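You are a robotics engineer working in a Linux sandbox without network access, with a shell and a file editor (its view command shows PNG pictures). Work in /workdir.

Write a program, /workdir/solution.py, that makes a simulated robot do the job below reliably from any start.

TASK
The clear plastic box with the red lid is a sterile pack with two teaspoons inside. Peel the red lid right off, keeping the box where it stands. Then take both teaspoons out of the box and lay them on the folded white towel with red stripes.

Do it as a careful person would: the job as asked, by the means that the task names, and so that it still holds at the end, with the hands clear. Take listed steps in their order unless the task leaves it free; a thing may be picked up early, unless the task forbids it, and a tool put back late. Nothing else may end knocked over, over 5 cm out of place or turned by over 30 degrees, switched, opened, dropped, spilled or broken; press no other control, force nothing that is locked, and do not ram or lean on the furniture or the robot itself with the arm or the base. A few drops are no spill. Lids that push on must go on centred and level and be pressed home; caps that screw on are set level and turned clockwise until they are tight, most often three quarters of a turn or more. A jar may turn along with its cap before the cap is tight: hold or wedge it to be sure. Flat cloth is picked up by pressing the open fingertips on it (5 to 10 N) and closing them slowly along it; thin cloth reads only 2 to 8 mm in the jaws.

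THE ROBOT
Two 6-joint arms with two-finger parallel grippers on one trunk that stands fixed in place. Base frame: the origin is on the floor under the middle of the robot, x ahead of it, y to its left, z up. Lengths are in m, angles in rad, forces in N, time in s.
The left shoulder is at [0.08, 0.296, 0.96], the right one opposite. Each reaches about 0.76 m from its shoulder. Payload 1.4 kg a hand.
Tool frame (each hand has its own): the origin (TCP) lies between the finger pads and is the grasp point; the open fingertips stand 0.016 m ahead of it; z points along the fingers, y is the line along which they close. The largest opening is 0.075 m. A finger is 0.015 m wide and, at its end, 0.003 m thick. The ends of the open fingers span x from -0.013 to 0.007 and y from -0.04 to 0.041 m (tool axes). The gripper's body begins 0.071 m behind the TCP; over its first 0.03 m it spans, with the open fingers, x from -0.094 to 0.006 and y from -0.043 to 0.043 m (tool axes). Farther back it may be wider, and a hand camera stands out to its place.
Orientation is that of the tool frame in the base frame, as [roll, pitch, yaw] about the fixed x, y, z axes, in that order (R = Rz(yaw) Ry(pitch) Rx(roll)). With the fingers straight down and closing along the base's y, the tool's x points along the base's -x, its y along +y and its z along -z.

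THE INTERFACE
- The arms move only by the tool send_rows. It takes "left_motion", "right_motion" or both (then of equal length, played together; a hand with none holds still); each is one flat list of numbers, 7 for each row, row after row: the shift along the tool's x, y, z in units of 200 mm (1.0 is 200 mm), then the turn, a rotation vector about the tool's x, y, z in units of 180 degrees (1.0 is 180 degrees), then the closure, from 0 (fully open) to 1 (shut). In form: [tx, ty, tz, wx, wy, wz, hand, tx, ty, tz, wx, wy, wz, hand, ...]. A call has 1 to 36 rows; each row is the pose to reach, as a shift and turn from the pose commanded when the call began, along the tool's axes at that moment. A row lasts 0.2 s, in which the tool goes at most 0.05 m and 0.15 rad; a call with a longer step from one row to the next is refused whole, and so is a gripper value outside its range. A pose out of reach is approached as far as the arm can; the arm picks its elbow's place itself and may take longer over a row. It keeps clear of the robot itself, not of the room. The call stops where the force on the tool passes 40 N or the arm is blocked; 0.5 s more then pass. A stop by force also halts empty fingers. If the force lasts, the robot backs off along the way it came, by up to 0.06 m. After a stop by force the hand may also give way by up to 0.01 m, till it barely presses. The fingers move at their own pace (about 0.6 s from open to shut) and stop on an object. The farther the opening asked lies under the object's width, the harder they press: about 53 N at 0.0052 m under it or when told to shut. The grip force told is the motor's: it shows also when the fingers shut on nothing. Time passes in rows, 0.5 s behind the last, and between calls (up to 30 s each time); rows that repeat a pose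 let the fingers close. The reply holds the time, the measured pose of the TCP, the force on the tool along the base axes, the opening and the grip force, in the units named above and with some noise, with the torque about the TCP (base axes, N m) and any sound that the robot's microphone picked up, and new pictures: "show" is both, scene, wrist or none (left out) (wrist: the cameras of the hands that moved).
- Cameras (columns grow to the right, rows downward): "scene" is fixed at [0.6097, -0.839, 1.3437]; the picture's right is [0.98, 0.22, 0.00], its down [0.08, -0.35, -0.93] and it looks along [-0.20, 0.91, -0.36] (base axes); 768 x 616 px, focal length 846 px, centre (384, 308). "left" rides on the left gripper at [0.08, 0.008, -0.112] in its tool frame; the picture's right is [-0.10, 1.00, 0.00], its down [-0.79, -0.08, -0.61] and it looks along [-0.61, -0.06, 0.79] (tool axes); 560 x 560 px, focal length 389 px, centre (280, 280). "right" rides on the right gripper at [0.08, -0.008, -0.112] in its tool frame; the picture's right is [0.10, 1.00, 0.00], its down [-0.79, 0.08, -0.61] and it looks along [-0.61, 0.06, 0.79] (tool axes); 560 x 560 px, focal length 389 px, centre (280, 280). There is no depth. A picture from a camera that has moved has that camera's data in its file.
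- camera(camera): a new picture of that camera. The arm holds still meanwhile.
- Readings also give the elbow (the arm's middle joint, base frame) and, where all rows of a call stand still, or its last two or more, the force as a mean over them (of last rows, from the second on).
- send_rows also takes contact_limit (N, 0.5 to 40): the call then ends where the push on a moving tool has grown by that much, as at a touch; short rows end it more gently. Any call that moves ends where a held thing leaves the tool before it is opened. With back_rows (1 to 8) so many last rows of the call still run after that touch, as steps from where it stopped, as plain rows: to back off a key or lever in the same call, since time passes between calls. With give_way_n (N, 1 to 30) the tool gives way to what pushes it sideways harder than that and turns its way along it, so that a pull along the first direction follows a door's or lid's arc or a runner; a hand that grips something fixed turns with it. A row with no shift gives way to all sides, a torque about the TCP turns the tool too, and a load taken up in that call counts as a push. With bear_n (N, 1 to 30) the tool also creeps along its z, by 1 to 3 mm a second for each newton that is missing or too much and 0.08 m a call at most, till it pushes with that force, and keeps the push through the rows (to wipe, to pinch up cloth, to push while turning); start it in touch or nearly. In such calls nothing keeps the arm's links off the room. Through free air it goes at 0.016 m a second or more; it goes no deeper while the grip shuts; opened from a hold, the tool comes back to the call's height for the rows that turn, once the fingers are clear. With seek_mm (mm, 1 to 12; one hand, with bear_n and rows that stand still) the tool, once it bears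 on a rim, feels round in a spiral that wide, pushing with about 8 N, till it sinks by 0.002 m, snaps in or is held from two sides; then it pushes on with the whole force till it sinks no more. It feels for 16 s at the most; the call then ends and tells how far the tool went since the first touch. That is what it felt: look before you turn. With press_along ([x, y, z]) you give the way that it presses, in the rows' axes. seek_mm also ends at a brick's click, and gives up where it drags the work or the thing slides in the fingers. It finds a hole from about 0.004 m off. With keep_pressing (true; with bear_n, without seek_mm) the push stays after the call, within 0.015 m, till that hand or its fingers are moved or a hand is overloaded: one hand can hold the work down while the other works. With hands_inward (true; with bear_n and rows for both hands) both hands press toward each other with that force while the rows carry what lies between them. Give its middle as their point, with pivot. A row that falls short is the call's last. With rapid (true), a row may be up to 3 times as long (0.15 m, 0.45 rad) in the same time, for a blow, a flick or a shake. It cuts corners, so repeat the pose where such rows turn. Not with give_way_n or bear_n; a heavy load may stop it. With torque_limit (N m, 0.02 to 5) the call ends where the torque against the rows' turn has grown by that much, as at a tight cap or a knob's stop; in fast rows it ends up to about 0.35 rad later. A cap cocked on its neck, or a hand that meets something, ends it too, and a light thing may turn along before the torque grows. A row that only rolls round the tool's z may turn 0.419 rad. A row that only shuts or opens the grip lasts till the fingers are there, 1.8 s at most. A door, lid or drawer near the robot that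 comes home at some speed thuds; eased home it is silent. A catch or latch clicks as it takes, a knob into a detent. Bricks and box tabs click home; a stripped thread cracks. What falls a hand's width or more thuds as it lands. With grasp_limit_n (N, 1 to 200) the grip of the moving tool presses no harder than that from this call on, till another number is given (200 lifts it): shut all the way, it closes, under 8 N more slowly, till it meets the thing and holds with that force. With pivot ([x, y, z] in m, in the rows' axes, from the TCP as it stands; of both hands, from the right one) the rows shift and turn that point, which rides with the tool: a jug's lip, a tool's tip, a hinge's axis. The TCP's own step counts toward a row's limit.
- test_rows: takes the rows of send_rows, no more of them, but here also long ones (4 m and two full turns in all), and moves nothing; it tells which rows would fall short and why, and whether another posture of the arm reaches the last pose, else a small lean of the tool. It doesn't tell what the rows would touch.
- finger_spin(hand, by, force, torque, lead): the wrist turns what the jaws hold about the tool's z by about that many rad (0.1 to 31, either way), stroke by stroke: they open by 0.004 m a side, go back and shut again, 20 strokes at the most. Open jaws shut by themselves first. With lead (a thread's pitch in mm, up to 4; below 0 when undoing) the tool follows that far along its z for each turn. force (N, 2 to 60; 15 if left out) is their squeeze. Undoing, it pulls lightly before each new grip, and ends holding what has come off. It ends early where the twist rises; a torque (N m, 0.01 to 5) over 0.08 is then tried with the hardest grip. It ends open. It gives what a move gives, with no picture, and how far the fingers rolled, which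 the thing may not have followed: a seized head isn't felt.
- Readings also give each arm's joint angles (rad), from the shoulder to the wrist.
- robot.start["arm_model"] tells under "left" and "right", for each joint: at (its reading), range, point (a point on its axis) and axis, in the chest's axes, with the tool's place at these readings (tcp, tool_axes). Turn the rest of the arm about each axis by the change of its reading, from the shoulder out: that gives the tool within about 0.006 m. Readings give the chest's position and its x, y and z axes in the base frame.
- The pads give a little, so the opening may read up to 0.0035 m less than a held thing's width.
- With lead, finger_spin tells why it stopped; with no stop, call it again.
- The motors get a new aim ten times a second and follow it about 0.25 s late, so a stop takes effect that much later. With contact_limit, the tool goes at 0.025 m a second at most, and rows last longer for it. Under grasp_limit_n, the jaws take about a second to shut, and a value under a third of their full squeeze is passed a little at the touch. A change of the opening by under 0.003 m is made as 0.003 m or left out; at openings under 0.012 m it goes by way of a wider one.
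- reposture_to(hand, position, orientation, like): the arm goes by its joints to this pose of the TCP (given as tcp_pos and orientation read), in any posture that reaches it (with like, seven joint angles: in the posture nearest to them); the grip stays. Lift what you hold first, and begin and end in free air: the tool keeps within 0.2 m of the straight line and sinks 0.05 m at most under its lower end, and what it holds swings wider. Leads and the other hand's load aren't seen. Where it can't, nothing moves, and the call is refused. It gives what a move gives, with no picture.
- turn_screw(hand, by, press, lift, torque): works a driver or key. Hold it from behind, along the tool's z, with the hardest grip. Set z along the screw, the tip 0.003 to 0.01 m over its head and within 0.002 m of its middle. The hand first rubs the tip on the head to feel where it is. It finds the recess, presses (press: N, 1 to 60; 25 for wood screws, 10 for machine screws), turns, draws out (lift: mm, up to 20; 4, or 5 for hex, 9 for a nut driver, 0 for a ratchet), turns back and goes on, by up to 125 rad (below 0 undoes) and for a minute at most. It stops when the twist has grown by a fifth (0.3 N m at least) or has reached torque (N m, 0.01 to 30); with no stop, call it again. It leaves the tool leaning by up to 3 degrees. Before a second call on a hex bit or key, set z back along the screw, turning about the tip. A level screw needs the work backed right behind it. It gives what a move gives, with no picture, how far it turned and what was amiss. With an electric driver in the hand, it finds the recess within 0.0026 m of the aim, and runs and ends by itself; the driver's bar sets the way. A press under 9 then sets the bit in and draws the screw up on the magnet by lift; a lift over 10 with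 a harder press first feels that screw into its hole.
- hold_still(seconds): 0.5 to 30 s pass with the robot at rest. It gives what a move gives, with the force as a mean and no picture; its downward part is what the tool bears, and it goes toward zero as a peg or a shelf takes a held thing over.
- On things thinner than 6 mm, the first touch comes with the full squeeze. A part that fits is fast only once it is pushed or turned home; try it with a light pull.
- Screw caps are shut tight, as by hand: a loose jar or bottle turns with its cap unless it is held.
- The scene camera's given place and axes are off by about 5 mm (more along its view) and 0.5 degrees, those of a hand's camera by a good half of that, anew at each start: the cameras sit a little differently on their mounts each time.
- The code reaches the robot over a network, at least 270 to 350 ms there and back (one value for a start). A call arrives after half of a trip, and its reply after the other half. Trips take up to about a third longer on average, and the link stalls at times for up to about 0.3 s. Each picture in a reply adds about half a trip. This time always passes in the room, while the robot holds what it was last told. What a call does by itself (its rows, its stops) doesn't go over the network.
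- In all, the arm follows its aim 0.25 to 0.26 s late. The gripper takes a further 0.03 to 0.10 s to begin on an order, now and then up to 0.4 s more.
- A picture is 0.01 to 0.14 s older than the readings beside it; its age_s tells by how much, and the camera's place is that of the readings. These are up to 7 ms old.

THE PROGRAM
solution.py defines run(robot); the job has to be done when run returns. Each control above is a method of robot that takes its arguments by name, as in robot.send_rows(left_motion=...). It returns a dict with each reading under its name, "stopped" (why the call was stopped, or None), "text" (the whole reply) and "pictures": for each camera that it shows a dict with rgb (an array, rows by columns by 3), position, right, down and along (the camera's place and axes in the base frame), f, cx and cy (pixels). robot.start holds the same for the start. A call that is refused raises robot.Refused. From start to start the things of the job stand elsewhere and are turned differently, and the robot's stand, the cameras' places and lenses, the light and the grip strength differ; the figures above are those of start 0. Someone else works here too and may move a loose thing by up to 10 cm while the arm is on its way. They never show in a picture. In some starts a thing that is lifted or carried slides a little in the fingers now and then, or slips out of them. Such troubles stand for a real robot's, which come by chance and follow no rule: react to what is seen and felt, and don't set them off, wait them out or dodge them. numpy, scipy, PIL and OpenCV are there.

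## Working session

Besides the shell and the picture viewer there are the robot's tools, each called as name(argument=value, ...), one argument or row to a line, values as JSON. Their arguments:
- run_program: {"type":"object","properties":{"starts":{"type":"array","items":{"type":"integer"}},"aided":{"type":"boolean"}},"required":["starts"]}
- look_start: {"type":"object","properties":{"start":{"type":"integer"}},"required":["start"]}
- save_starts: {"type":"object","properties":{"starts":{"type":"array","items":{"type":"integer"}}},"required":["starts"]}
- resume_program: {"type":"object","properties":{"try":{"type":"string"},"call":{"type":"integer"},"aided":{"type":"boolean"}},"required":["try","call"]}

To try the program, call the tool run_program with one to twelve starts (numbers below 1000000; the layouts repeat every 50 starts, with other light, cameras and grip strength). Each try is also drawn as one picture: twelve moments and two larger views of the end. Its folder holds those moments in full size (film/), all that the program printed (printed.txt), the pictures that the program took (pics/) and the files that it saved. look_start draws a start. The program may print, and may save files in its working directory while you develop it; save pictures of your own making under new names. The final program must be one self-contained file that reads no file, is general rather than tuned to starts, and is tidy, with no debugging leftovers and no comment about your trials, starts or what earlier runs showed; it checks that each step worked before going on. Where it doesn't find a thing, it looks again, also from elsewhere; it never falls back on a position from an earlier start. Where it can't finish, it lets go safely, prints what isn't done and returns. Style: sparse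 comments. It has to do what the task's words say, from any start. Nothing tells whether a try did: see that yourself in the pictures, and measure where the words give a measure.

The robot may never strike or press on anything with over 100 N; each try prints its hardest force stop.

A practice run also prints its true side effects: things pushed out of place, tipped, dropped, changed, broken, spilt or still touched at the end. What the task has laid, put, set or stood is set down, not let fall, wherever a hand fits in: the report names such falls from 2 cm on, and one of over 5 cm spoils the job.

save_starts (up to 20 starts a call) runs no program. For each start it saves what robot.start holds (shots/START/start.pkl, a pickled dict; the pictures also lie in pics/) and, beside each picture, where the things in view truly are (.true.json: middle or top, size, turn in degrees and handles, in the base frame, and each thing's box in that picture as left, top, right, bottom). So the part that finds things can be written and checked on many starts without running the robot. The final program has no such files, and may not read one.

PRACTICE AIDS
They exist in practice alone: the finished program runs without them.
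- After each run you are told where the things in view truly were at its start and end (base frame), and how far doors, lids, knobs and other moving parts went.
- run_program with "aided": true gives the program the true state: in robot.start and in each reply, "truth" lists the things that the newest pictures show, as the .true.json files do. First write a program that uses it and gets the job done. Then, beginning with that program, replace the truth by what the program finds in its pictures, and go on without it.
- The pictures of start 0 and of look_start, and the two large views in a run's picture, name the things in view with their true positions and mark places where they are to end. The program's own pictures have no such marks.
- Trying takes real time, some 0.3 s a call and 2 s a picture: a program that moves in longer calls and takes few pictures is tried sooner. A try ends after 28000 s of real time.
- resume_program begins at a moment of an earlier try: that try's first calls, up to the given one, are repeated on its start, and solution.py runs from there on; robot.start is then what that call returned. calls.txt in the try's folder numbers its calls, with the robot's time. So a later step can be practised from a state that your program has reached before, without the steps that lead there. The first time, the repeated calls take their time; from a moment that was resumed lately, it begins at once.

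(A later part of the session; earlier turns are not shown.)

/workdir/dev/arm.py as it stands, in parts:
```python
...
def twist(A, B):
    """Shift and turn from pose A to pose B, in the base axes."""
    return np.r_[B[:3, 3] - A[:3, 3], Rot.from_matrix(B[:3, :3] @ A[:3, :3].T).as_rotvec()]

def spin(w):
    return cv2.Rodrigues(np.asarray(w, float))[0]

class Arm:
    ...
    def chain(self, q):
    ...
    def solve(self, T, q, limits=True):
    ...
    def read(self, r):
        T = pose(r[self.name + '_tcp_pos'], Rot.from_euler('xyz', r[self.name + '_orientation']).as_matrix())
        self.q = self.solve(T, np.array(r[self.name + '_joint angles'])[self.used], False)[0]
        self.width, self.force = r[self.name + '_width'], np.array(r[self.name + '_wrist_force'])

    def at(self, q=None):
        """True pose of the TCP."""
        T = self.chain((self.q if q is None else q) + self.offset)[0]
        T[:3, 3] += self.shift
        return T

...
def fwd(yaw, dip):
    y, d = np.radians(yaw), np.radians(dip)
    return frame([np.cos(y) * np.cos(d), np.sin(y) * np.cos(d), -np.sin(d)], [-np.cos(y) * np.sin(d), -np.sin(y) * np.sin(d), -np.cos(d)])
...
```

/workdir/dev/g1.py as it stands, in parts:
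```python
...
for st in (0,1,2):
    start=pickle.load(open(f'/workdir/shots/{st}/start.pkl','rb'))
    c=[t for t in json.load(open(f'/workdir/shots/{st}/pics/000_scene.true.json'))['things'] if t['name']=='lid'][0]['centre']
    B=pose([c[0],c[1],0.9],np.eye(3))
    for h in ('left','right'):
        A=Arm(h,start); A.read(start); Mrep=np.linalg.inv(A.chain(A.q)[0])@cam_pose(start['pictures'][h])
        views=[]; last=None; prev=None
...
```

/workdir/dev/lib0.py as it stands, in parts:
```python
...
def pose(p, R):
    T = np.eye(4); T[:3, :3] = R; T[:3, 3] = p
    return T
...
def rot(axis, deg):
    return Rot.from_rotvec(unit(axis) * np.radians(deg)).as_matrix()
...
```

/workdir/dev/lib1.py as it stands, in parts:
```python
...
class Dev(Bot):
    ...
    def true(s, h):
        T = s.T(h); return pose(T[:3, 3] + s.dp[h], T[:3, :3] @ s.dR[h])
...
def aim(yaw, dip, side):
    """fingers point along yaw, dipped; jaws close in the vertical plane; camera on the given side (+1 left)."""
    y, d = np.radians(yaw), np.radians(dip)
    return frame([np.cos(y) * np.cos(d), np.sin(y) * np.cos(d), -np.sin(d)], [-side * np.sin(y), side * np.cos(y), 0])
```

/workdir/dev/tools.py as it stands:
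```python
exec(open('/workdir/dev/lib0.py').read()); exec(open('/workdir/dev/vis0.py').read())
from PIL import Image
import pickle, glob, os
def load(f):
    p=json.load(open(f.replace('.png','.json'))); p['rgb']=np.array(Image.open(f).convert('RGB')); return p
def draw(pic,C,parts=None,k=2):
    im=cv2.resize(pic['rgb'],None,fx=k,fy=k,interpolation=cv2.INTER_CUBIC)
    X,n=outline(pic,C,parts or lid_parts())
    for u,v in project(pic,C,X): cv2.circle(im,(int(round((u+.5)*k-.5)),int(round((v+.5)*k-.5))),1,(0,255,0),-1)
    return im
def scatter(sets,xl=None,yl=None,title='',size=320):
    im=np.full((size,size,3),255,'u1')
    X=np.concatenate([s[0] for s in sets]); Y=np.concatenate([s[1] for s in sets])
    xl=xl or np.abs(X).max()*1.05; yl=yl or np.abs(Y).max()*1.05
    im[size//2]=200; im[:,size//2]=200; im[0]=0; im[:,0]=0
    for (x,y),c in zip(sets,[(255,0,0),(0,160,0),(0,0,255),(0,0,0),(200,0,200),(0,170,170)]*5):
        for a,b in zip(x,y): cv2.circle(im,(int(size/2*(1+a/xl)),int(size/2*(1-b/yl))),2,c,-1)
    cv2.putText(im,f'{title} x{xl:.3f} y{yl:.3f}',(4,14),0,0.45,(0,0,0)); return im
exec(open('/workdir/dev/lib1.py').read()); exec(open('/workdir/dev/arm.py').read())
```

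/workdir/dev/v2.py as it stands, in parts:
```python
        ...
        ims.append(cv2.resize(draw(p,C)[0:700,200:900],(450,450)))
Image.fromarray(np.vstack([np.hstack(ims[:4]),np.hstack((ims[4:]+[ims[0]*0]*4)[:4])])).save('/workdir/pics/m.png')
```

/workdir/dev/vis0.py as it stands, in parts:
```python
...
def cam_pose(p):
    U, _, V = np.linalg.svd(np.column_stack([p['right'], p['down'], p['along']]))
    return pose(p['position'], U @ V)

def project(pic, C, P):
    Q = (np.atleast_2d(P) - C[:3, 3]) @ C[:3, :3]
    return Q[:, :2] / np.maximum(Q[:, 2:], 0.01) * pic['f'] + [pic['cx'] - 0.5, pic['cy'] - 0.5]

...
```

```bash
cd /workdir && cat > dev/g3.py <<'EOF'
exec(open('/workdir/dev/tools.py').read())
data=pickle.load(open('/workdir/dev/g1.pkl','rb'))
for key,(start,B,Mrep,views) in data.items():
    if len(views)<6: continue
    h=key[1]; A=Arm(h,start)
    M0=max([v['fm'] for v in views],key=lambda t:t[1])[0]
    qh=A.solve(B@pose([-0.066,0.008,0.005],fwd(-21,5)),np.array([0.5,0.4,2.6,-1.2,1.8,0]))[0] if h=='left' else A.solve(B@pose([-0.045,-0.057,0.063],aim(80,15,1)),np.array([0.4,0.5,1.8,-0.4,0.6,1.1]))[0]
    q0=A.solve(B@pose([-0.066,0.0,0.005],fwd(0,3)),np.array([0.5,0.4,2.6,-1.2,1.8,0]))[0] if h=='left' else qh
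    for name,sub,s1 in [('all',views,0.05),('all',views,0.007),('all',views,0.001),('v0',views[:1],0.007),('v0,1',views[:2],0.007),('v0,3,4',[views[0],views[3],views[4]],0.007)]:
        sig=np.r_[[s1]*3,[0.05]*3,[0.015]*3,[0.001]*3,[0.006]*3]
        def cam(x,v):
            T=pose(x[6:9],np.eye(3))@A.chain(v['q']+x[:6])[0]
            return np.linalg.inv(B)@T@M0@pose(x[9:12],spin(x[12:15]))
        def res(y):
            x=y*sig
            return np.r_[np.concatenate([(((project(v['pic'],cam(x,v),v['X'])-v['e'])*v['n']).sum(1))[::3]*0.5 for v in sub]),y]
        r=least_squares(res,np.zeros(len(sig)),loss='soft_l1',max_nfev=25); x=r.x*sig
        E=lambda q: (twist(A.chain(q)[0],pose(x[6:9],np.eye(3))@A.chain(q+x[:6])[0])[:3])*1000
        with np.printoptions(precision=1):
            print(key,name,s1,'px %.2f'%(2*np.median(np.abs(r.fun[:-len(sig)]))),'off',np.degrees(x[:6]),'sh',x[6:9]*1000,'m',x[9:12]*1000,np.degrees(x[12:15]),'hold',E(qh),E(q0))
    if key==(0,'left'):
        A.offset=np.radians([0.9,-1.1,0.3,-2,1.4,4.2]); A.shift=np.array([-9.7,-0.5,-4.1])/1000
        print('   used', twist(A.chain(qh)[0],A.at(qh))[:3]*1000, twist(A.chain(q0)[0],A.at(q0))[:3]*1000)
EOF
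time python3 dev/g3.py
```

```text
(0, 'left') all 0.05 px 0.74 off [ 0.6 -0.1  0.8 -3.8 -0.8  4.7] sh [-12.9   7.5   3.3] m [-0.7 -1.   0.1] [-0.5  0.4  1. ] hold [-17.4  -2.   15.6] [-15.5  -2.2  13.1]
(0, 'left') all 0.007 px 0.72 off [ 0.5 -0.1  0.7 -3.8 -0.8  4.7] sh [-13.3   6.9   3. ] m [-0.7 -0.8  0.1] [-0.5  0.4  0.9] hold [-17.3  -2.1  15.3] [-15.5  -2.4  12.9]
(0, 'left') all 0.001 px 0.81 off [ 0.1 -0.   0.4 -3.5 -0.8  4.2] sh [-15.5   3.6   1.1] m [-0.6  0.1 -0.1] [-0.5  0.3  0.6] hold [-16.3  -2.9  13.7] [-14.8  -3.3  11.2]
(0, 'left') v0 0.007 px 0.15 off [-0.  -0.1 -0.  -3.1  0.3  3.3] sh [-16.6  -0.6   0. ] m [-0. -0. -0.] [-0.  0. -0.] hold [-14.3  -4.2  13.4] [-14.4  -4.6  11. ]
(0, 'left') v0,1 0.007 px 0.27 off [-0.1 -0.1 -0.  -3.3  0.1  3.5] sh [-17.3   0.7  -2. ] m [-0.1  0.   0.3] [-0.2 -0.  -0. ] hold [-14.7  -2.8  12.5] [-14.5  -3.3  10. ]
(0, 'left') v0,3,4 0.007 px 0.26 off [-0.5 -0.2 -0.1 -2.9 -0.4  3.2] sh [-16.7  -0.8  -2.3] m [-0.1 -0.1  0.2] [-0.5  0.   0. ] hold [-13.4  -3.2  11.6] [-12.7  -3.7   9.4]
   used [-11.5374  -6.4257  10.3927] [-12.2075  -6.4593   8.9436]
(1, 'left') all 0.05 px 0.62 off [-0.1  0.   0.   2.1  1.2 -0.7] sh [ 5.1 -4.8 -2.9] m [-0.1 -0.1  0.1] [-0.4  0.   0.1] hold [  4.4   1.  -11.8] [  3.5   1.6 -10.6]
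(1, 'left') all 0.007 px 0.63 off [-0.1  0.   0.   2.1  1.2 -0.6] sh [ 5.3 -4.5 -3. ] m [-0.1 -0.   0.1] [-0.4  0.   0.1] hold [  4.5   1.  -11.8] [  3.6   1.6 -10.7]
(1, 'left') all 0.001 px 0.65 off [-0.   0.   0.   2.1  1.3 -0.6] sh [ 5.6 -3.9 -3.2] m [-0.2  0.   0.1] [-0.4  0.1  0.1] hold [  4.6   0.9 -11.8] [  3.7   1.5 -10.7]
(1, 'left') v0 0.007 px 0.15 off [ 0.   0.1  0.   1.8  1.8 -0.9] sh [ 3.5 -5.  -1.7] m [-0.  0.  0.] [0. 0. 0.] hold [ 3.3  1.4 -9.6] [ 1.7  2.1 -8.5]
(1, 'left') v0,1 0.007 px 0.18 off [ 0.   0.   0.   1.6  2.1 -0.8] sh [ 3.  -5.3 -3.2] m [-0.1  0.   0.1] [-0.  -0.1 -0. ] hold [  3.2   1.4 -10.1] [ 1.3  2.1 -9.2]
(1, 'left') v0,3,4 0.007 px 0.40 off [ 0.4  0.  -0.2  2.2  1.8 -0.3] sh [ 5.2 -3.9 -4.5] m [ 0.1  0.3 -0.3] [-0.3  0.4  0.2] hold [  4.4  -1.5 -12.6] [  2.8  -1.  -11.5]
(1, 'right') all 0.05 px 0.61 off [-1.3  1.2 -2.8 -1.9 -1.4 -2.8] sh [-27.5   4.1  -0.4] m [ 0.4  0.8 -0.5] [ 0.6 -0.1 -0.3] hold [-13.1  -1.9   9.3] [-13.1  -1.9   9.3]
(1, 'right') all 0.007 px 0.65 off [-1.   0.7 -1.9 -2.5 -1.3 -2.6] sh [-24.    3.6  -0.8] m [ 0.4  0.8 -0.9] [ 0.5 -0.  -0.2] hold [-12.9  -1.1   8.8] [-12.9  -1.1   8.8]
(1, 'right') all 0.001 px 0.83 off [-0.   0.  -0.  -3.7 -0.9 -2.4] sh [-13.3   0.    0.8] m [ 0.2  1.3 -3.5] [0.3 0.2 0. ] hold [-11.4   1.3   7.9] [-11.4   1.3   7.9]
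(1, 'right') v0 0.007 px 0.19 off [ 0.1 -0.1 -0.1 -3.3 -0.5 -2.2] sh [-14.6  -0.3   1.4] m [ 0.  0. -0.] [-0.  0. -0.] hold [-12.4   1.5   8.3] [-12.4   1.5   8.3]
(1, 'right') v0,1 0.007 px 0.42 off [ 1.1 -0.   0.  -3.8  1.1 -1.4] sh [-15.   -2.9   0.9] m [ 0.  -0.1 -0.2] [-0. -0. -0.] hold [-15.1   7.5   6.8] [-15.1   7.5   6.8]
(1, 'right') v0,3,4 0.007 px 0.30 off [-0.2  0.1  0.2 -3.9 -0.9 -2.5] sh [-16.8  -1.    5. ] m [ 0.1 -0.6 -0.3] [ 0.3 -0.  -0.1] hold [-14.1  -1.5  10.5] [-14.1  -1.5  10.5]
(2, 'left') all 0.05 px 0.65 off [ 0.9  0.3  0.1  0.6 -0.4 -0.7] sh [3.5 5.2 0.4] m [-0.7  0.5  0.1] [-0.4  0.2  1.7] hold [-0.9 -0.7 -4.5] [-0.6 -0.4 -4.1]
(2, 'left') all 0.007 px 0.66 off [ 0.8  0.2  0.1  0.6 -0.4 -0.9] sh [3.1 4.3 0.2] m [-0.7  0.6  0.1] [-0.4  0.2  1.6] hold [-0.9 -0.7 -4.5] [-0.6 -0.5 -4. ]
(2, 'left') all 0.001 px 0.69 off [ 0.1  0.   0.   0.7 -0.3 -1.7] sh [ 0.7 -1.5 -1.8] m [-0.5  1.2  0.1] [-0.3  0.2  1.1] hold [-0.3 -1.2 -4.9] [-0.3 -1.1 -4.5]
(2, 'left') v0 0.007 px 0.13 off [ 0.   0.   0.   0.7  0.1 -2.6] sh [-0.1 -1.7  1.1] m [-0.  0.  0.] [ 0. -0.  0.] hold [-0.1  0.7 -1.8] [-0.8  1.  -1.3]
(2, 'left') v0,1 0.007 px 0.26 off [-0.1  0.1  0.   0.3  0.1 -2.7] sh [-1.6 -2.2 -1.1] m [0.1 0.1 0.2] [-0.1  0.1  0.1] hold [-1.   0.7 -3.1] [-1.7  1.  -2.9]
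(2, 'left') v0,3,4 0.007 px 0.37 off [-0.2  0.1 -0.1  0.6 -0.  -3. ] sh [-0.7 -4.8 -1.8] m [ 0.1 -0.4 -0. ] [-0.2  0.4  0.2] hold [ 0.7 -1.3 -4.1] [-0.1 -1.2 -3.8]
(2, 'right') all 0.05 px 0.81 off [-0.7  0.6 -0.3  1.8  0.1 -0. ] sh [2.  1.2 1. ] m [ 1.3 -0.4  3.4] [ 0.3  0.  -0.3] hold [ 5.5 -4.3 -6.6] [ 5.5 -4.3 -6.6]
(2, 'right') all 0.007 px 0.83 off [-0.5  0.4 -0.1  1.8  0.2 -0. ] sh [3.8 0.7 0.6] m [ 1.1 -0.4  2.9] [ 0.3  0.1 -0.2] hold [ 5.9 -3.6 -6.7] [ 5.9 -3.6 -6.7]
(2, 'right') all 0.001 px 0.86 off [-0.   0.   0.   1.9  0.4  0.2] sh [ 7.7 -1.  -1.8] m [ 0.8 -0.4  2.2] [ 0.2  0.1 -0.1] hold [ 6.8 -2.3 -6.8] [ 6.8 -2.3 -6.8]
(2, 'right') v0 0.007 px 0.11 off [-0.   0.1  0.   2.   0.8 -0. ] sh [ 5.8  3.2 -1.2] m [-0. -0.  0.] [ 0. -0. -0.] hold [ 5.7  1.8 -7.5] [ 5.7  1.8 -7.5]
(2, 'right') v0,1 0.007 px 0.29 off [-0.6  0.4  0.1  1.8  0.2 -0.7] sh [4.5 4.4 0.4] m [-0.   0.1 -0.3] [-0.1 -0.  -0. ] hold [ 6.2 -0.9 -8.5] [ 6.2 -0.9 -8.5]
(2, 'right') v0,3,4 0.007 px 0.20 off [-0.   0.1  0.1  1.9  0.9 -0. ] sh [6.4 2.8 0.4] m [ 0.4 -0.4 -0. ] [ 0.2  0.1 -0. ] hold [ 6.4  1.1 -6.2] [ 6.4  1.1 -6.2]
real	0m6.359s
user	0m6.430s
sys	0m0.062s
```

```bash
cd /workdir && cat > dev/o1.py <<'EOF'
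exec(open('/workdir/dev/tools.py').read())
def flat(pic,C,z,x0,y0,nx,ny,res):
    X,Y=np.meshgrid(x0+res*np.arange(nx),y0+res*np.arange(ny))
    uv=project(pic,C,np.column_stack([X.ravel(),Y.ravel(),np.full(X.size,z)])).astype(np.float32).reshape(ny,nx,2)
    return cv2.remap(pic['rgb'],uv[...,0],uv[...,1],cv2.INTER_LINEAR)
ims=[]
for st in range(30):
    p=pickle.load(open(f'/workdir/shots/{st}/start.pkl','rb'))['pictures']['scene']
    tr=json.load(open(f'/workdir/shots/{st}/pics/000_scene.true.json'))['things']
    c=[t for t in tr if t['name']=='lid'][0]['centre']
    im=flat(p,cam_pose(p),0.91,c[0]-0.17,c[1]-0.65,150,340,0.003)[::-1].copy()
    cv2.putText(im,str(st),(2,14),0,0.5,(255,255,0),2); ims.append(im)
Image.fromarray(np.vstack([np.hstack(ims[i:i+10]) for i in (0,10,20)])).save('/workdir/pics/m.png')
EOF
python3 dev/o1.py
```

```text
(no output)
```

View /workdir/pics/m.png

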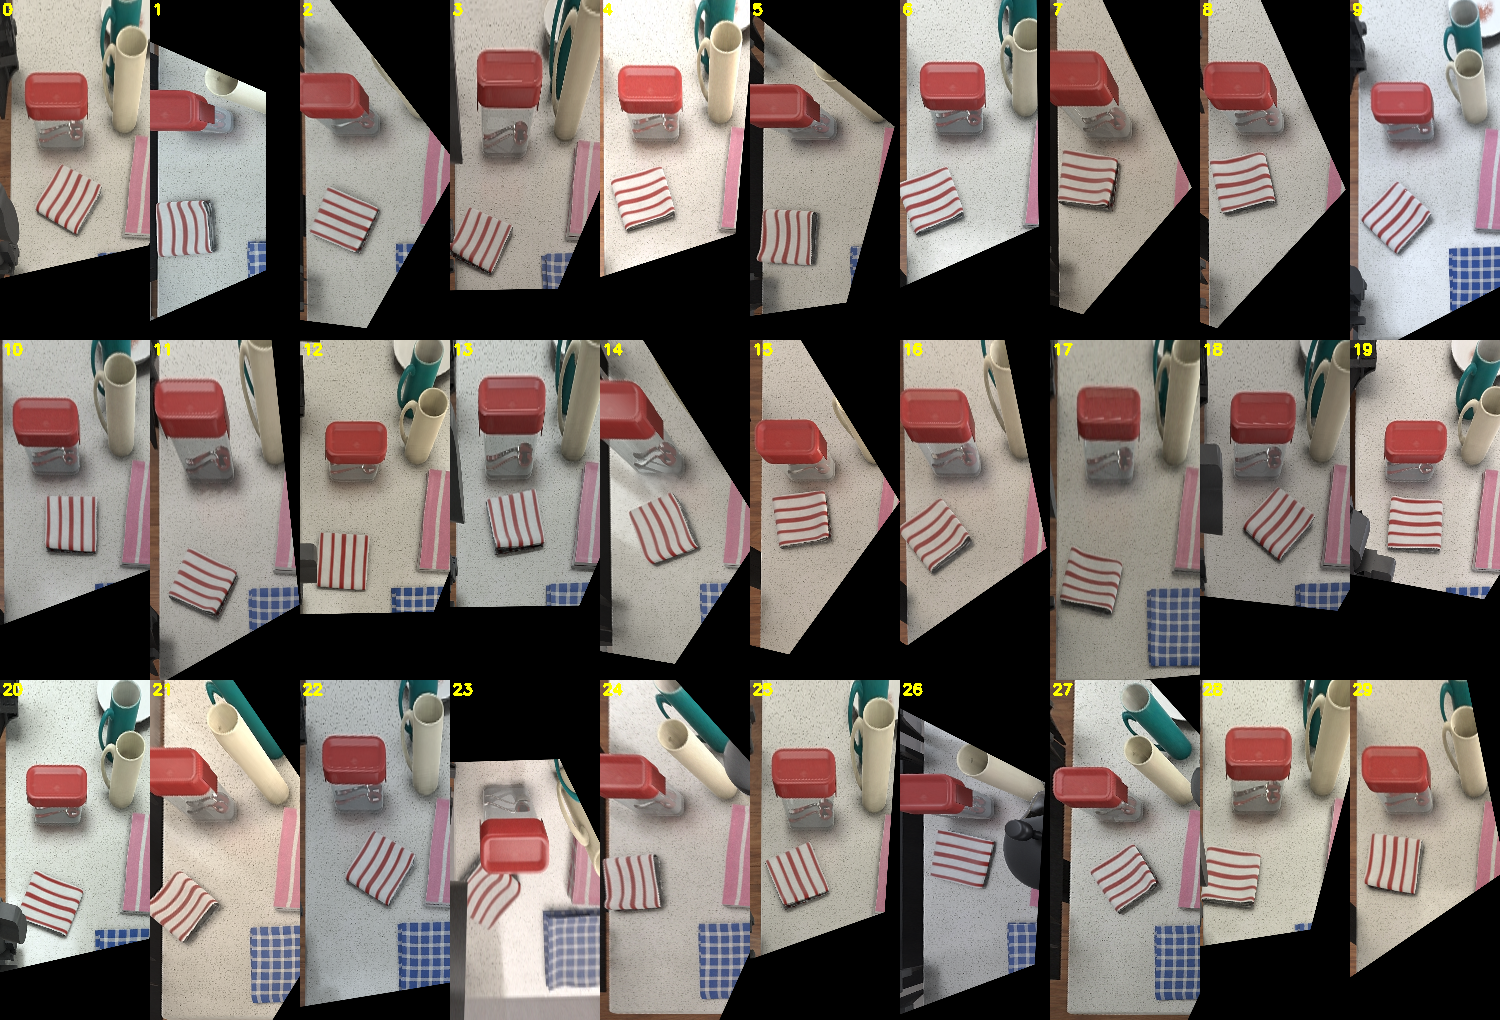

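```bash
cd /workdir && python3 - <<'EOF'
import pickle,numpy as np
for st in range(0,30,3):
    s=pickle.load(open(f'/workdir/shots/{st}/start.pkl','rb')); p=s['pictures']
    print(st,[(p[k]['f'],p[k]['cx'],p[k]['cy'],p[k]['rgb'].shape[:2]) for k in p], np.round(p['scene']['position'],2), s['chest position'], s['left_tcp_pos'], s['right_tcp_pos'])
print(s.keys())
EOF
```

```text
0 [(846.2, 384.0, 308.0, (616, 768)), (389.0, 280.0, 280.0, (560, 560)), (389.0, 280.0, 280.0, (560, 560))] [ 0.61 -0.84  1.34] [0.0, -0.0001, 0.9598] [0.2949, 0.2466, 0.8894] [0.2931, -0.3784, 0.8845]
3 [(844.2, 384.0, 308.0, (616, 768)), (389.0, 280.0, 280.0, (560, 560)), (389.0, 280.0, 280.0, (560, 560))] [ 0.48 -0.82  1.2 ] [-0.0, 0.0001, 0.9601] [0.3048, 0.2983, 0.885] [0.3061, -0.298, 0.8845]
6 [(791.9, 384.0, 308.0, (616, 768)), (389.0, 280.0, 280.0, (560, 560)), (389.0, 280.0, 280.0, (560, 560))] [ 0.7 -0.7  1.4] [-0.0002, -0.0, 0.9599] [0.3029, 0.3004, 0.8874] [0.3055, -0.2991, 0.8843]
9 [(846.2, 384.0, 308.0, (616, 768)), (389.0, 280.0, 280.0, (560, 560)), (389.0, 280.0, 280.0, (560, 560))] [ 0.86 -0.93  1.73] [0.0, -0.0, 0.9602] [0.2927, 0.3761, 0.8849] [0.2932, -0.3762, 0.8845]
12 [(738.2, 384.0, 308.0, (616, 768)), (389.0, 280.0, 280.0, (560, 560)), (389.0, 280.0, 280.0, (560, 560))] [ 0.44 -0.69  1.52] [-0.0001, -0.0, 0.9601] [0.308, 0.3026, 0.8851] [0.3063, -0.3003, 0.8845]
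15 [(846.2, 384.0, 308.0, (616, 768)), (389.0, 280.0, 280.0, (560, 560)), (389.0, 280.0, 280.0, (560, 560))] [ 1.05 -0.5   1.37] [-0.0001, -0.0, 0.9601] [0.3057, 0.2976, 0.8856] [0.3081, -0.2991, 0.8844]
18 [(846.2, 384.0, 308.0, (616, 768)), (389.0, 280.0, 280.0, (560, 560)), (389.0, 280.0, 280.0, (560, 560))] [ 0.45 -0.82  1.31] [-0.0001, 0.0001, 0.9599] [0.3073, 0.2978, 0.8854] [0.3063, -0.2981, 0.8846]
21 [(846.2, 384.0, 308.0, (616, 768)), (389.0, 280.0, 280.0, (560, 560)), (389.0, 280.0, 280.0, (560, 560))] [ 1.38 -0.63  1.34] [0.0002, -0.0001, 0.9599] [0.3048, 0.2989, 0.8849] [0.3034, -0.2994, 0.8841]
24 [(846.2, 384.0, 308.0, (616, 768)), (389.0, 280.0, 280.0, (560, 560)), (389.0, 280.0, 280.0, (560, 560))] [ 1.43 -0.5   1.4 ] [-0.0, 0.0001, 0.9598] [0.3065, 0.2982, 0.8852] [0.3078, -0.2987, 0.8842]
27 [(846.2, 384.0, 308.0, (616, 768)), (389.0, 280.0, 280.0, (560, 560)), (389.0, 280.0, 280.0, (560, 560))] [ 1.48 -0.56  1.47] [-0.0001, -0.0, 0.96] [0.3062, 0.3, 0.8847] [0.3059, -0.3028, 0.8844]
dict_keys(['stopped', 'text', 'time', 'left_tcp_pos', 'left_orientation', 'left_wrist_force', 'left_moment', 'left_width', 'left_grasp_force', 'left_joint angles', 'left_elbow', 'right_tcp_pos', 'right_orientation', 'right_wrist_force', 'right_moment', 'right_width', 'right_grasp_force', 'right_joint angles', 'right_elbow', 'chest position', 'chest axes', 'pictures', 'arm_model'])
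```

```bash
cd /workdir && cat > dev/o2.py <<'EOF'
exec(open('/workdir/dev/tools.py').read())
ims=[]
for st in range(30):
    p=pickle.load(open(f'/workdir/shots/{st}/start.pkl','rb'))['pictures']['scene']
    tr=json.load(open(f'/workdir/shots/{st}/pics/000_scene.true.json'))['things']
    t=[t for t in tr if t['name']=='folded tea towel' and abs(t['size'][0]-0.16)<0.02][0]
    c=[t for t in tr if t['name']=='lid'][0]['centre']
    X,Y=np.meshgrid(np.arange(-70,70)*0.0016,np.arange(-70,70)*0.0016)
    P=np.column_stack([X.ravel(),Y.ravel(),np.zeros(X.size)])@rot([0,0,1],t['yaw']).T+[t['centre'][0],t['centre'][1],0.915]
    uv=project(p,cam_pose(p),P).astype(np.float32).reshape(140,140,2)
    ims.append(cv2.remap(p['rgb'],uv[...,0],uv[...,1],cv2.INTER_LINEAR)); print(st,t['size'],t['centre'],round(np.hypot(t['centre'][0]-0.06,t['centre'][1]-0.3),2),end='; ')
Image.fromarray(np.vstack([np.hstack(ims[i:i+10]) for i in (0,10,20)])).save('/workdir/pics/m.png')
EOF
python3 dev/o2.py
```

```text
0 [0.158, 0.164, 0.017] [0.527, -0.12, 0.908] 0.63; 1 [0.158, 0.164, 0.017] [0.49, -0.191, 0.908] 0.65; 2 [0.158, 0.164, 0.017] [0.465, -0.166, 0.908] 0.62; 3 [0.158, 0.164, 0.017] [0.472, -0.194, 0.908] 0.64; 4 [0.158, 0.164, 0.017] [0.514, -0.089, 0.908] 0.6; 5 [0.158, 0.164, 0.017] [0.435, -0.205, 0.908] 0.63; 6 [0.158, 0.164, 0.017] [0.468, -0.109, 0.908] 0.58; 7 [0.158, 0.164, 0.017] [0.444, -0.088, 0.908] 0.55; 8 [0.158, 0.164, 0.017] [0.454, -0.058, 0.908] 0.53; 9 [0.158, 0.164, 0.017] [0.462, -0.094, 0.908] 0.56; 10 [0.158, 0.164, 0.017] [0.597, -0.061, 0.908] 0.65; 11 [0.158, 0.164, 0.017] [0.48, -0.174, 0.908] 0.63; 12 [0.158, 0.164, 0.017] [0.518, -0.156, 0.908] 0.65; 13 [0.158, 0.164, 0.017] [0.569, -0.049, 0.908] 0.62; 14 [0.158, 0.164, 0.017] [0.516, -0.126, 0.908] 0.62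; 15 [0.158, 0.164, 0.017] [0.526, -0.029, 0.908] 0.57; 16 [0.158, 0.164, 0.017] [0.49, -0.091, 0.908] 0.58; 17 [0.158, 0.164, 0.017] [0.497, -0.218, 0.908] 0.68; 18 [0.158, 0.164, 0.017] [0.615, -0.053, 0.908] 0.66; 19 [0.158, 0.164, 0.017] [0.519, -0.094, 0.908] 0.6; 20 [0.158, 0.164, 0.017] [0.478, -0.206, 0.908] 0.66; 21 [0.158, 0.164, 0.017] [0.467, -0.123, 0.908] 0.59; 22 [0.158, 0.164, 0.017] [0.617, -0.077, 0.908] 0.67; 23 [0.158, 0.164, 0.017] [0.487, -0.1, 0.908] 0.59; 24 [0.158, 0.164, 0.017] [0.478, -0.115, 0.908] 0.59; 25 [0.158, 0.164, 0.017] [0.507, -0.06, 0.908] 0.57; 26 [0.158, 0.164, 0.017] [0.481, 0.019, 0.908] 0.51; 27 [0.158, 0.164, 0.017] [0.579, -0.14, 0.908] 0.68; 28 [0.158, 0.164, 0.017] [0.473, -0.102, 0.908] 0.58; 29 [0.158, 0.164, 0.017] [0.508, -0.11, 0.908] 0.61; 
```

View /workdir/pics/m.png

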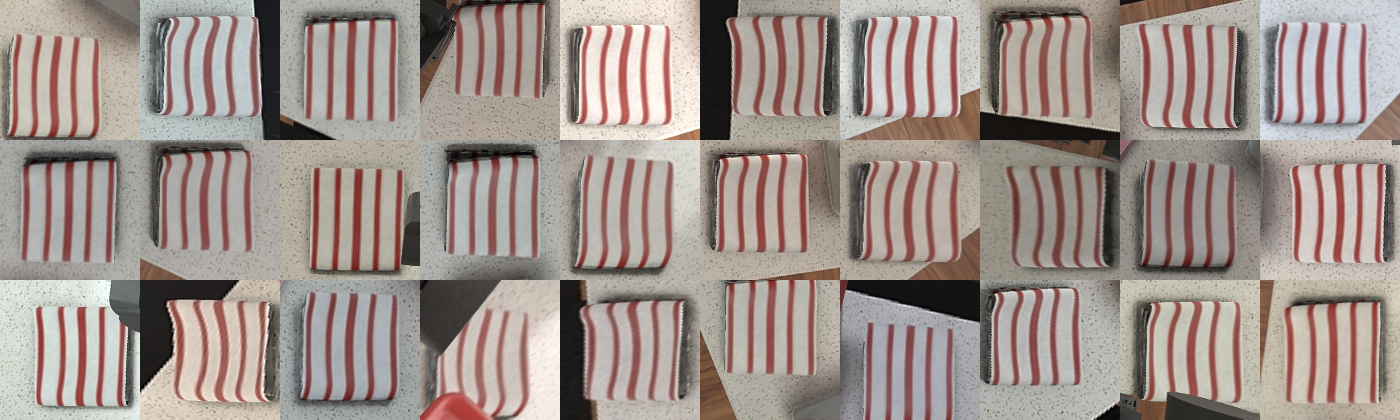

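```bash
cd /workdir; ls; ls dev; cat dev/lib0.py dev/vis0.py dev/lib1.py
```

```text
dev
mk.sh
mont.py
pics
pp.sh
runs
shots
solution.py
start0
summ.py
arm.py
e1.py
e2.py
e3.py
e4.py
e5.py
e6.py
e7.py
g1.pkl
g1.py
g2.py
g3.py
kin.py
kp.py
lib0.py
lib1.py
o1.py
o2.py
pre.py
shapefit.py
t1.py
t2.py
t3.py
t4.py
t5.py
t6.py
t7.py
t8.py
tools.py
v1.py
v2.py
vis0.py
import numpy as np, json
from scipy.spatial.transform import Rotation as Rot
np.set_printoptions(precision=4, suppress=True, linewidth=160)

def pose(p, R):
    T = np.eye(4); T[:3, :3] = R; T[:3, 3] = p
    return T
def unit(v):
    v = np.asarray(v, float); return v / np.linalg.norm(v)
def frame(z, x):
    z = unit(z); x = np.asarray(x, float); x = unit(x - z * (x @ z))
    return np.column_stack([x, np.cross(z, x), z])
def rot(axis, deg):
    return Rot.from_rotvec(unit(axis) * np.radians(deg)).as_matrix()
DOWN = frame([0, 0, -1], [-1, 0, 0])

class Bot:
    def __init__(s, robot):
        s.r = robot; s.last = robot.start
        s.grip = {h: 1 - s.last[h + '_width'] / 0.075 for h in ('left', 'right')}
        for h in s.grip: s.grip[h] = float(np.clip(s.grip[h], 0, 1))
    def T(s, h):
        return pose(s.last[h + '_tcp_pos'], Rot.from_euler('xyz', s.last[h + '_orientation']).as_matrix())
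    def say(s, tag, h):
        r = s.last
        print(f"[{r['time']:.1f}] {tag} {h} p={np.array(r[h+'_tcp_pos'])} o={np.array(r[h+'_orientation'])} F={r[h+'_wrist_force']} M={r[h+'_moment']} w={r[h+'_width']} g={r[h+'_grasp_force']} q={r[h+'_joint angles']} stop={r['stopped']}")
        extra = [l for l in r['text'].split('\n') if not l.startswith(('left_', 'right_', 'time', 'chest'))]
        if extra: print('    ', extra)
        if 'truth' in r and r['truth']:
            tr = r['truth']; tr = tr['things'] if isinstance(tr, dict) and 'things' in tr else tr
            for t in tr:
                if isinstance(t, dict) and t.get('name') in ('lid', 'food box', 'teaspoon') and t['centre'][2] > 0.8:
                    print('       ', t['name'], t['centre'], t.get('yaw'), t.get('tilt'), t.get('foot_top_z'))
    def rows(s, h, Ts, grip=None, step=0.04, turn=0.12):
        T0 = s.T(h); g = s.grip[h] if grip is None else grip
        out = []; prev = T0
        for T in Ts:
            dp = T[:3, 3] - prev[:3, 3]; w = Rot.from_matrix(prev[:3, :3].T @ T[:3, :3]).as_rotvec()
            n = max(1, int(np.ceil(max(np.linalg.norm(dp) / step, np.linalg.norm(w) / turn))))
            for k in range(1, n + 1):
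                Tk = pose(prev[:3, 3] + dp * k / n, prev[:3, :3] @ Rot.from_rotvec(w * k / n).as_matrix())
                D = np.linalg.inv(T0) @ Tk
                out.append(list(D[:3, 3] / 0.2) + list(Rot.from_matrix(D[:3, :3]).as_rotvec() / np.pi) + [g])
            prev = T
        s.grip[h] = g
        return out
    def go(s, h, *Ts, grip=None, step=0.04, turn=0.12, hold=0, tag='go', **kw):
        rows = s.rows(h, Ts, grip, step, turn)
        rows += [rows[-1]] * hold
        s.last = s.r.send_rows(**{h + '_motion': [float(v) for r in rows for v in r]}, **kw)
        s.say(tag, h)
        return s.last
    def shift(s, h, d, **kw):
        T = s.T(h); T[:3, 3] += d
        return s.go(h, T, **kw)
    def jaw(s, h, width, **kw):
        return s.go(h, s.T(h), grip=float(np.clip(1 - width / 0.075, 0, 1)), hold=3, tag='jaw', **kw)
import cv2
from scipy.optimize import least_squares
from scipy.ndimage import map_coordinates

SHAPE = dict(a=0.0845, b=0.0486, r=0.030, z0=0.0508, z1=0.065, z2=0.068, inset=0.0045, tw=0.0247, tz0=0.0409, tz1=0.065, tx=0.0843)

def ring(a, b, r, z, n=7):
    pts = []
    for k, (sx, sy) in enumerate([(1, 1), (-1, 1), (-1, -1), (1, -1)]):
        t = np.linspace(0, np.pi / 2, n) + k * np.pi / 2
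        pts.append(np.column_stack([sx * (a - r) + r * np.cos(t), sy * (b - r) + r * np.sin(t), np.full(n, z)]))
    return np.vstack(pts)

def lid_parts(S=SHAPE):
    i = S['inset']
    body = np.vstack([ring(S['a'], S['b'], S['r'], S['z0']), ring(S['a'], S['b'], S['r'], S['z1']),
                      ring(S['a'] - 0.3 * i, S['b'] - 0.3 * i, S['r'] - 0.3 * i, S['z1'] + 0.7 * (S['z2'] - S['z1'])),
                      ring(S['a'] - i, S['b'] - i, S['r'] - i, S['z2'])])
    tabs = [np.array([[s * x, y, z] for x in (S['tx'] - 0.0015, S['tx']) for y in (-S['tw'], S['tw']) for z in (S['tz0'], S['tz1'])]) for s in (-1, 1)]
    return [body] + tabs

def cam_pose(p):
    U, _, V = np.linalg.svd(np.column_stack([p['right'], p['down'], p['along']]))
    return pose(p['position'], U @ V)

def project(pic, C, P):
    Q = (np.atleast_2d(P) - C[:3, 3]) @ C[:3, :3]
    return Q[:, :2] / np.maximum(Q[:, 2:], 0.01) * pic['f'] + [pic['cx'] - 0.5, pic['cy'] - 0.5]

def redness(rgb):
    c = cv2.GaussianBlur(rgb.astype(np.float32), (0, 0), 0.7)
    return (c[..., 0] - np.maximum(c[..., 1], c[..., 2])) / (c[..., 0] + 12)

def outline(pic, C, parts, gap=4.0):
    """3-D points on the silhouette, with their outward normals in the picture."""
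    hulls = []
    for P in parts:
        uv = project(pic, C, P)
        k = cv2.convexHull(uv.astype(np.float32), returnPoints=False)[:, 0]
        hulls.append((P[k], uv[k]))
    out, nor = [], []
    for j, (P, uv) in enumerate(hulls):
        mid = uv.mean(0)
        d = np.roll(uv, -1, 0) - uv; L = np.linalg.norm(d, axis=1); cum = np.r_[0, np.cumsum(L)]
        s = np.arange(gap / 2, min(cum[-1], 4000), gap); i = np.searchsorted(cum, s, 'right') - 1
        t = ((s - cum[i]) / L[i])[:, None]
        X = P[i] * (1 - t) + np.roll(P, -1, 0)[i] * t
        n = np.column_stack([d[i, 1], -d[i, 0]]) / L[i, None]
        q = project(pic, C, X)
        n *= np.sign(((q - mid) * n).sum(1))[:, None]
        keep = np.ones(len(q), bool)
        for m, (_, other) in enumerate(hulls):
            if m != j:
                o = other.astype(np.float32)
                keep &= np.array([cv2.pointPolygonTest(o, (float(u), float(v)), False) < 0 for u, v in q + 1.5 * n], bool)
        out.append(X[keep]); nor.append(n[keep])
    return np.vstack(out), np.vstack(nor)

def find_edges(pic, red, q, n, reach):
    s = np.arange(-reach - 2, reach + 2.01, 0.5)
    xy = q[:, None] + s[None, :, None] * n[:, None]
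    v = map_coordinates(red, [xy[..., 1], xy[..., 0]], order=1, cval=np.nan)
    c = pic['rgb'].astype(np.float32)
    d = map_coordinates(cv2.GaussianBlur(c[..., 0] - c[..., 1], (0, 0), 0.7), [xy[..., 1], xy[..., 0]], order=1, cval=np.nan)
    lum = map_coordinates(c.max(2), [xy[..., 1], xy[..., 0]], order=1, cval=np.nan)
    g = np.nan_to_num(v[:, :-8] - v[:, 8:]) * (v[:, :-8] > 0.25) * (v[:, 8:] < 0.3)
    k = np.argmax(g * (1 - 0.5 * (s[4:-4] / reach) ** 2), 1); r = np.arange(len(q))
    ok = g[r, k] > 0.18
    w = d[r[:, None], k[:, None] + np.arange(9)]
    lo, hi = w[:, -1], w[:, 0]
    ok &= hi - lo > 12
    fr = np.clip((w - lo[:, None]) / np.maximum(hi - lo, 1)[:, None], 0, 1)
    off = s[k] + 0.5 * (fr.sum(1) - 0.5)
    return q + np.nan_to_num(off)[:, None] * n, ok

def nudge(C, x, about):
    R = Rot.from_rotvec(x[3:]).as_matrix()
    return pose(about + R @ (C[:3, 3] - about) + x[:3], R @ C[:3, :3])

def fit_lid(pic, C0, parts=None, sig=(0.02, 0.08), reaches=(25, 16, 10, 6, 4, 3, 3), C=None):
    """Camera pose in the box's frame."""
    parts = parts or lid_parts(); red = redness(pic['rgb']); C = C0 if C is None else C
    for reach in reaches:
        X, n = outline(pic, C, parts)
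        e, ok = find_edges(pic, red, project(pic, C, X), n, reach)
        if ok.sum() < 20: return None, 0, 0
        def res(x):
            K = nudge(C, x, C[:3, 3])
            prior = np.r_[(K[:3, 3] - C0[:3, 3]) / sig[0], Rot.from_matrix(K[:3, :3] @ C0[:3, :3].T).as_rotvec() / sig[1]]
            return np.r_[((project(pic, K, X[ok]) - e[ok]) * n[ok]).sum(1), prior]
        r = least_squares(res, np.zeros(6), loss='cauchy', f_scale=max(0.6, reach / 5), x_scale=[0.001] * 3 + [0.005] * 3, max_nfev=15)
        C = nudge(C, r.x, C[:3, 3])
    d = r.fun[:-6]
    return C, (np.abs(d) < 1.2).sum() / len(X), np.median(np.abs(d))

TIPS = [((0.004, -0.040, 0.008), [(179.6, 239.8), (174.3, 238.4), (171.1, 240.4), (141.8, 281.4), (136.8, 286.9), (117.4, 305.4), (187.3, 305.4), (186.2, 262.4)]),
        ((0.004, 0.040, 0.008), [(380.4, 222.8), (378.3, 247.2), (382.6, 285.4), (434.4, 285.4), (434.4, 271.8), (417.9, 257.8), (388.1, 222.1), (384.3, 220.9)])]

def nominal_mount(h):
    s = 1 if h == 'left' else -1
    return pose([0.08, s * 0.0079, -0.1113], frame([-0.6091, -s * 0.0598, 0.7908], [-s * 0.0975, 0.9952, 0.0]))

def fit_mount(h, pic):
    g = np.log(pic['rgb'][..., 0].astype(np.float32) + 8)
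    if h == 'right': g = g[:, ::-1].copy()
    offs, scores = [], []
    for _, poly in TIPS:
        poly = np.array(poly); apex = poly[np.argmin(poly[:, 1])]
        u0, v0 = int(apex[0]) - 35, int(apex[1]) - 12
        big = np.ones((56 * 8, 70 * 8), np.float32)
        cv2.fillPoly(big, [np.round((poly - [u0, v0] + 0.5) * 8 - 0.5).astype(np.int32)], 0)
        t = cv2.GaussianBlur(cv2.resize(big, (70, 56), interpolation=cv2.INTER_AREA), (0, 0), 0.8)
        r = cv2.matchTemplate(g[v0 - 25:v0 + 81, u0 - 25:u0 + 95], t, cv2.TM_CCOEFF_NORMED)
        j, i = np.array(np.unravel_index(r[1:-1, 1:-1].argmax(), (49, 49))) + 1
        peak = lambda a, b, c: 0.5 * (a - c) / min(a - 2 * b + c, -1e-6)
        offs.append([i - 25 + peak(*r[j, i - 1:i + 2]), j - 25 + peak(*r[j - 1:j + 2, i])]); scores.append(r[j, i])
    M = nominal_mount('left'); P = np.array([p for p, _ in TIPS]); want = project(pic, M, P) + offs
    r = least_squares(lambda d: np.r_[(project(pic, pose(M[:3, 3] + d, M[:3, :3]), P) - want).ravel(), d / 0.008], np.zeros(3), x_scale=0.001)
    d = r.x * ([1, 1, 1] if h == 'left' else [1, -1, 1])
    M = nominal_mount(h); M[:3, 3] += d
    return M, min(scores), np.abs(r.fun[:4]).max()

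class Dev(Bot):
    def __init__(s, robot, B=None):
        super().__init__(robot)
        s.dp = {h: np.zeros(3) for h in ('left', 'right')}; s.dR = {h: np.eye(3) for h in ('left', 'right')}
        s.M = {}; s.B = B
    def mounts(s):
        for h in ('left', 'right'):
            s.M[h], sc, e = fit_mount(h, s.r.start['pictures'][h]); print('mount', h, s.M[h][:3, 3], sc, e)
    def truth(s, name):
        return [t for t in s.last['truth'] if t['name'] == name]
    def true(s, h):
        T = s.T(h); return pose(T[:3, 3] + s.dp[h], T[:3, :3] @ s.dR[h])
    def toread(s, h, T):
        return pose(T[:3, 3] - s.dp[h], T[:3, :3] @ s.dR[h].T)
    def at(s, h, *Tb, **kw):
        return s.go(h, *[s.toread(h, s.B @ T) for T in Tb], **kw)
    def look(s, h, sig=(0.02, 0.08), reaches=(25, 16, 10, 6, 4, 3, 3)):
        pic = s.last['pictures'][h]
        C0 = np.linalg.inv(s.B) @ s.true(h) @ s.M[h]
        C, q, m = fit_lid(pic, C0, sig=sig, reaches=reaches)
        if C is None or q < 0.3:
            print('look failed', q); return
        Tb = C @ np.linalg.inv(s.M[h]); T = s.B @ Tb; R = s.T(h)
        s.dp[h] = T[:3, 3] - R[:3, 3]; s.dR[h] = R[:3, :3].T @ T[:3, :3]
        print(f'  look {h} q={q:.2f} m={m:.2f} tcp_in_box={Tb[:3,3]} z={Tb[:3,2]} x={Tb[:3,0]} dp={s.dp[h]} dR={np.degrees(Rot.from_matrix(s.dR[h]).as_rotvec())}')
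        return Tb
def back(T, d, up=0.0):
    T = T.copy(); T[:3, 3] -= d * T[:3, 2]; T[2, 3] += up; return T
def aim(yaw, dip, side):
    """fingers point along yaw, dipped; jaws close in the vertical plane; camera on the given side (+1 left)."""
    y, d = np.radians(yaw), np.radians(dip)
    return frame([np.cos(y) * np.cos(d), np.sin(y) * np.cos(d), -np.sin(d)], [-side * np.sin(y), side * np.cos(y), 0])
```

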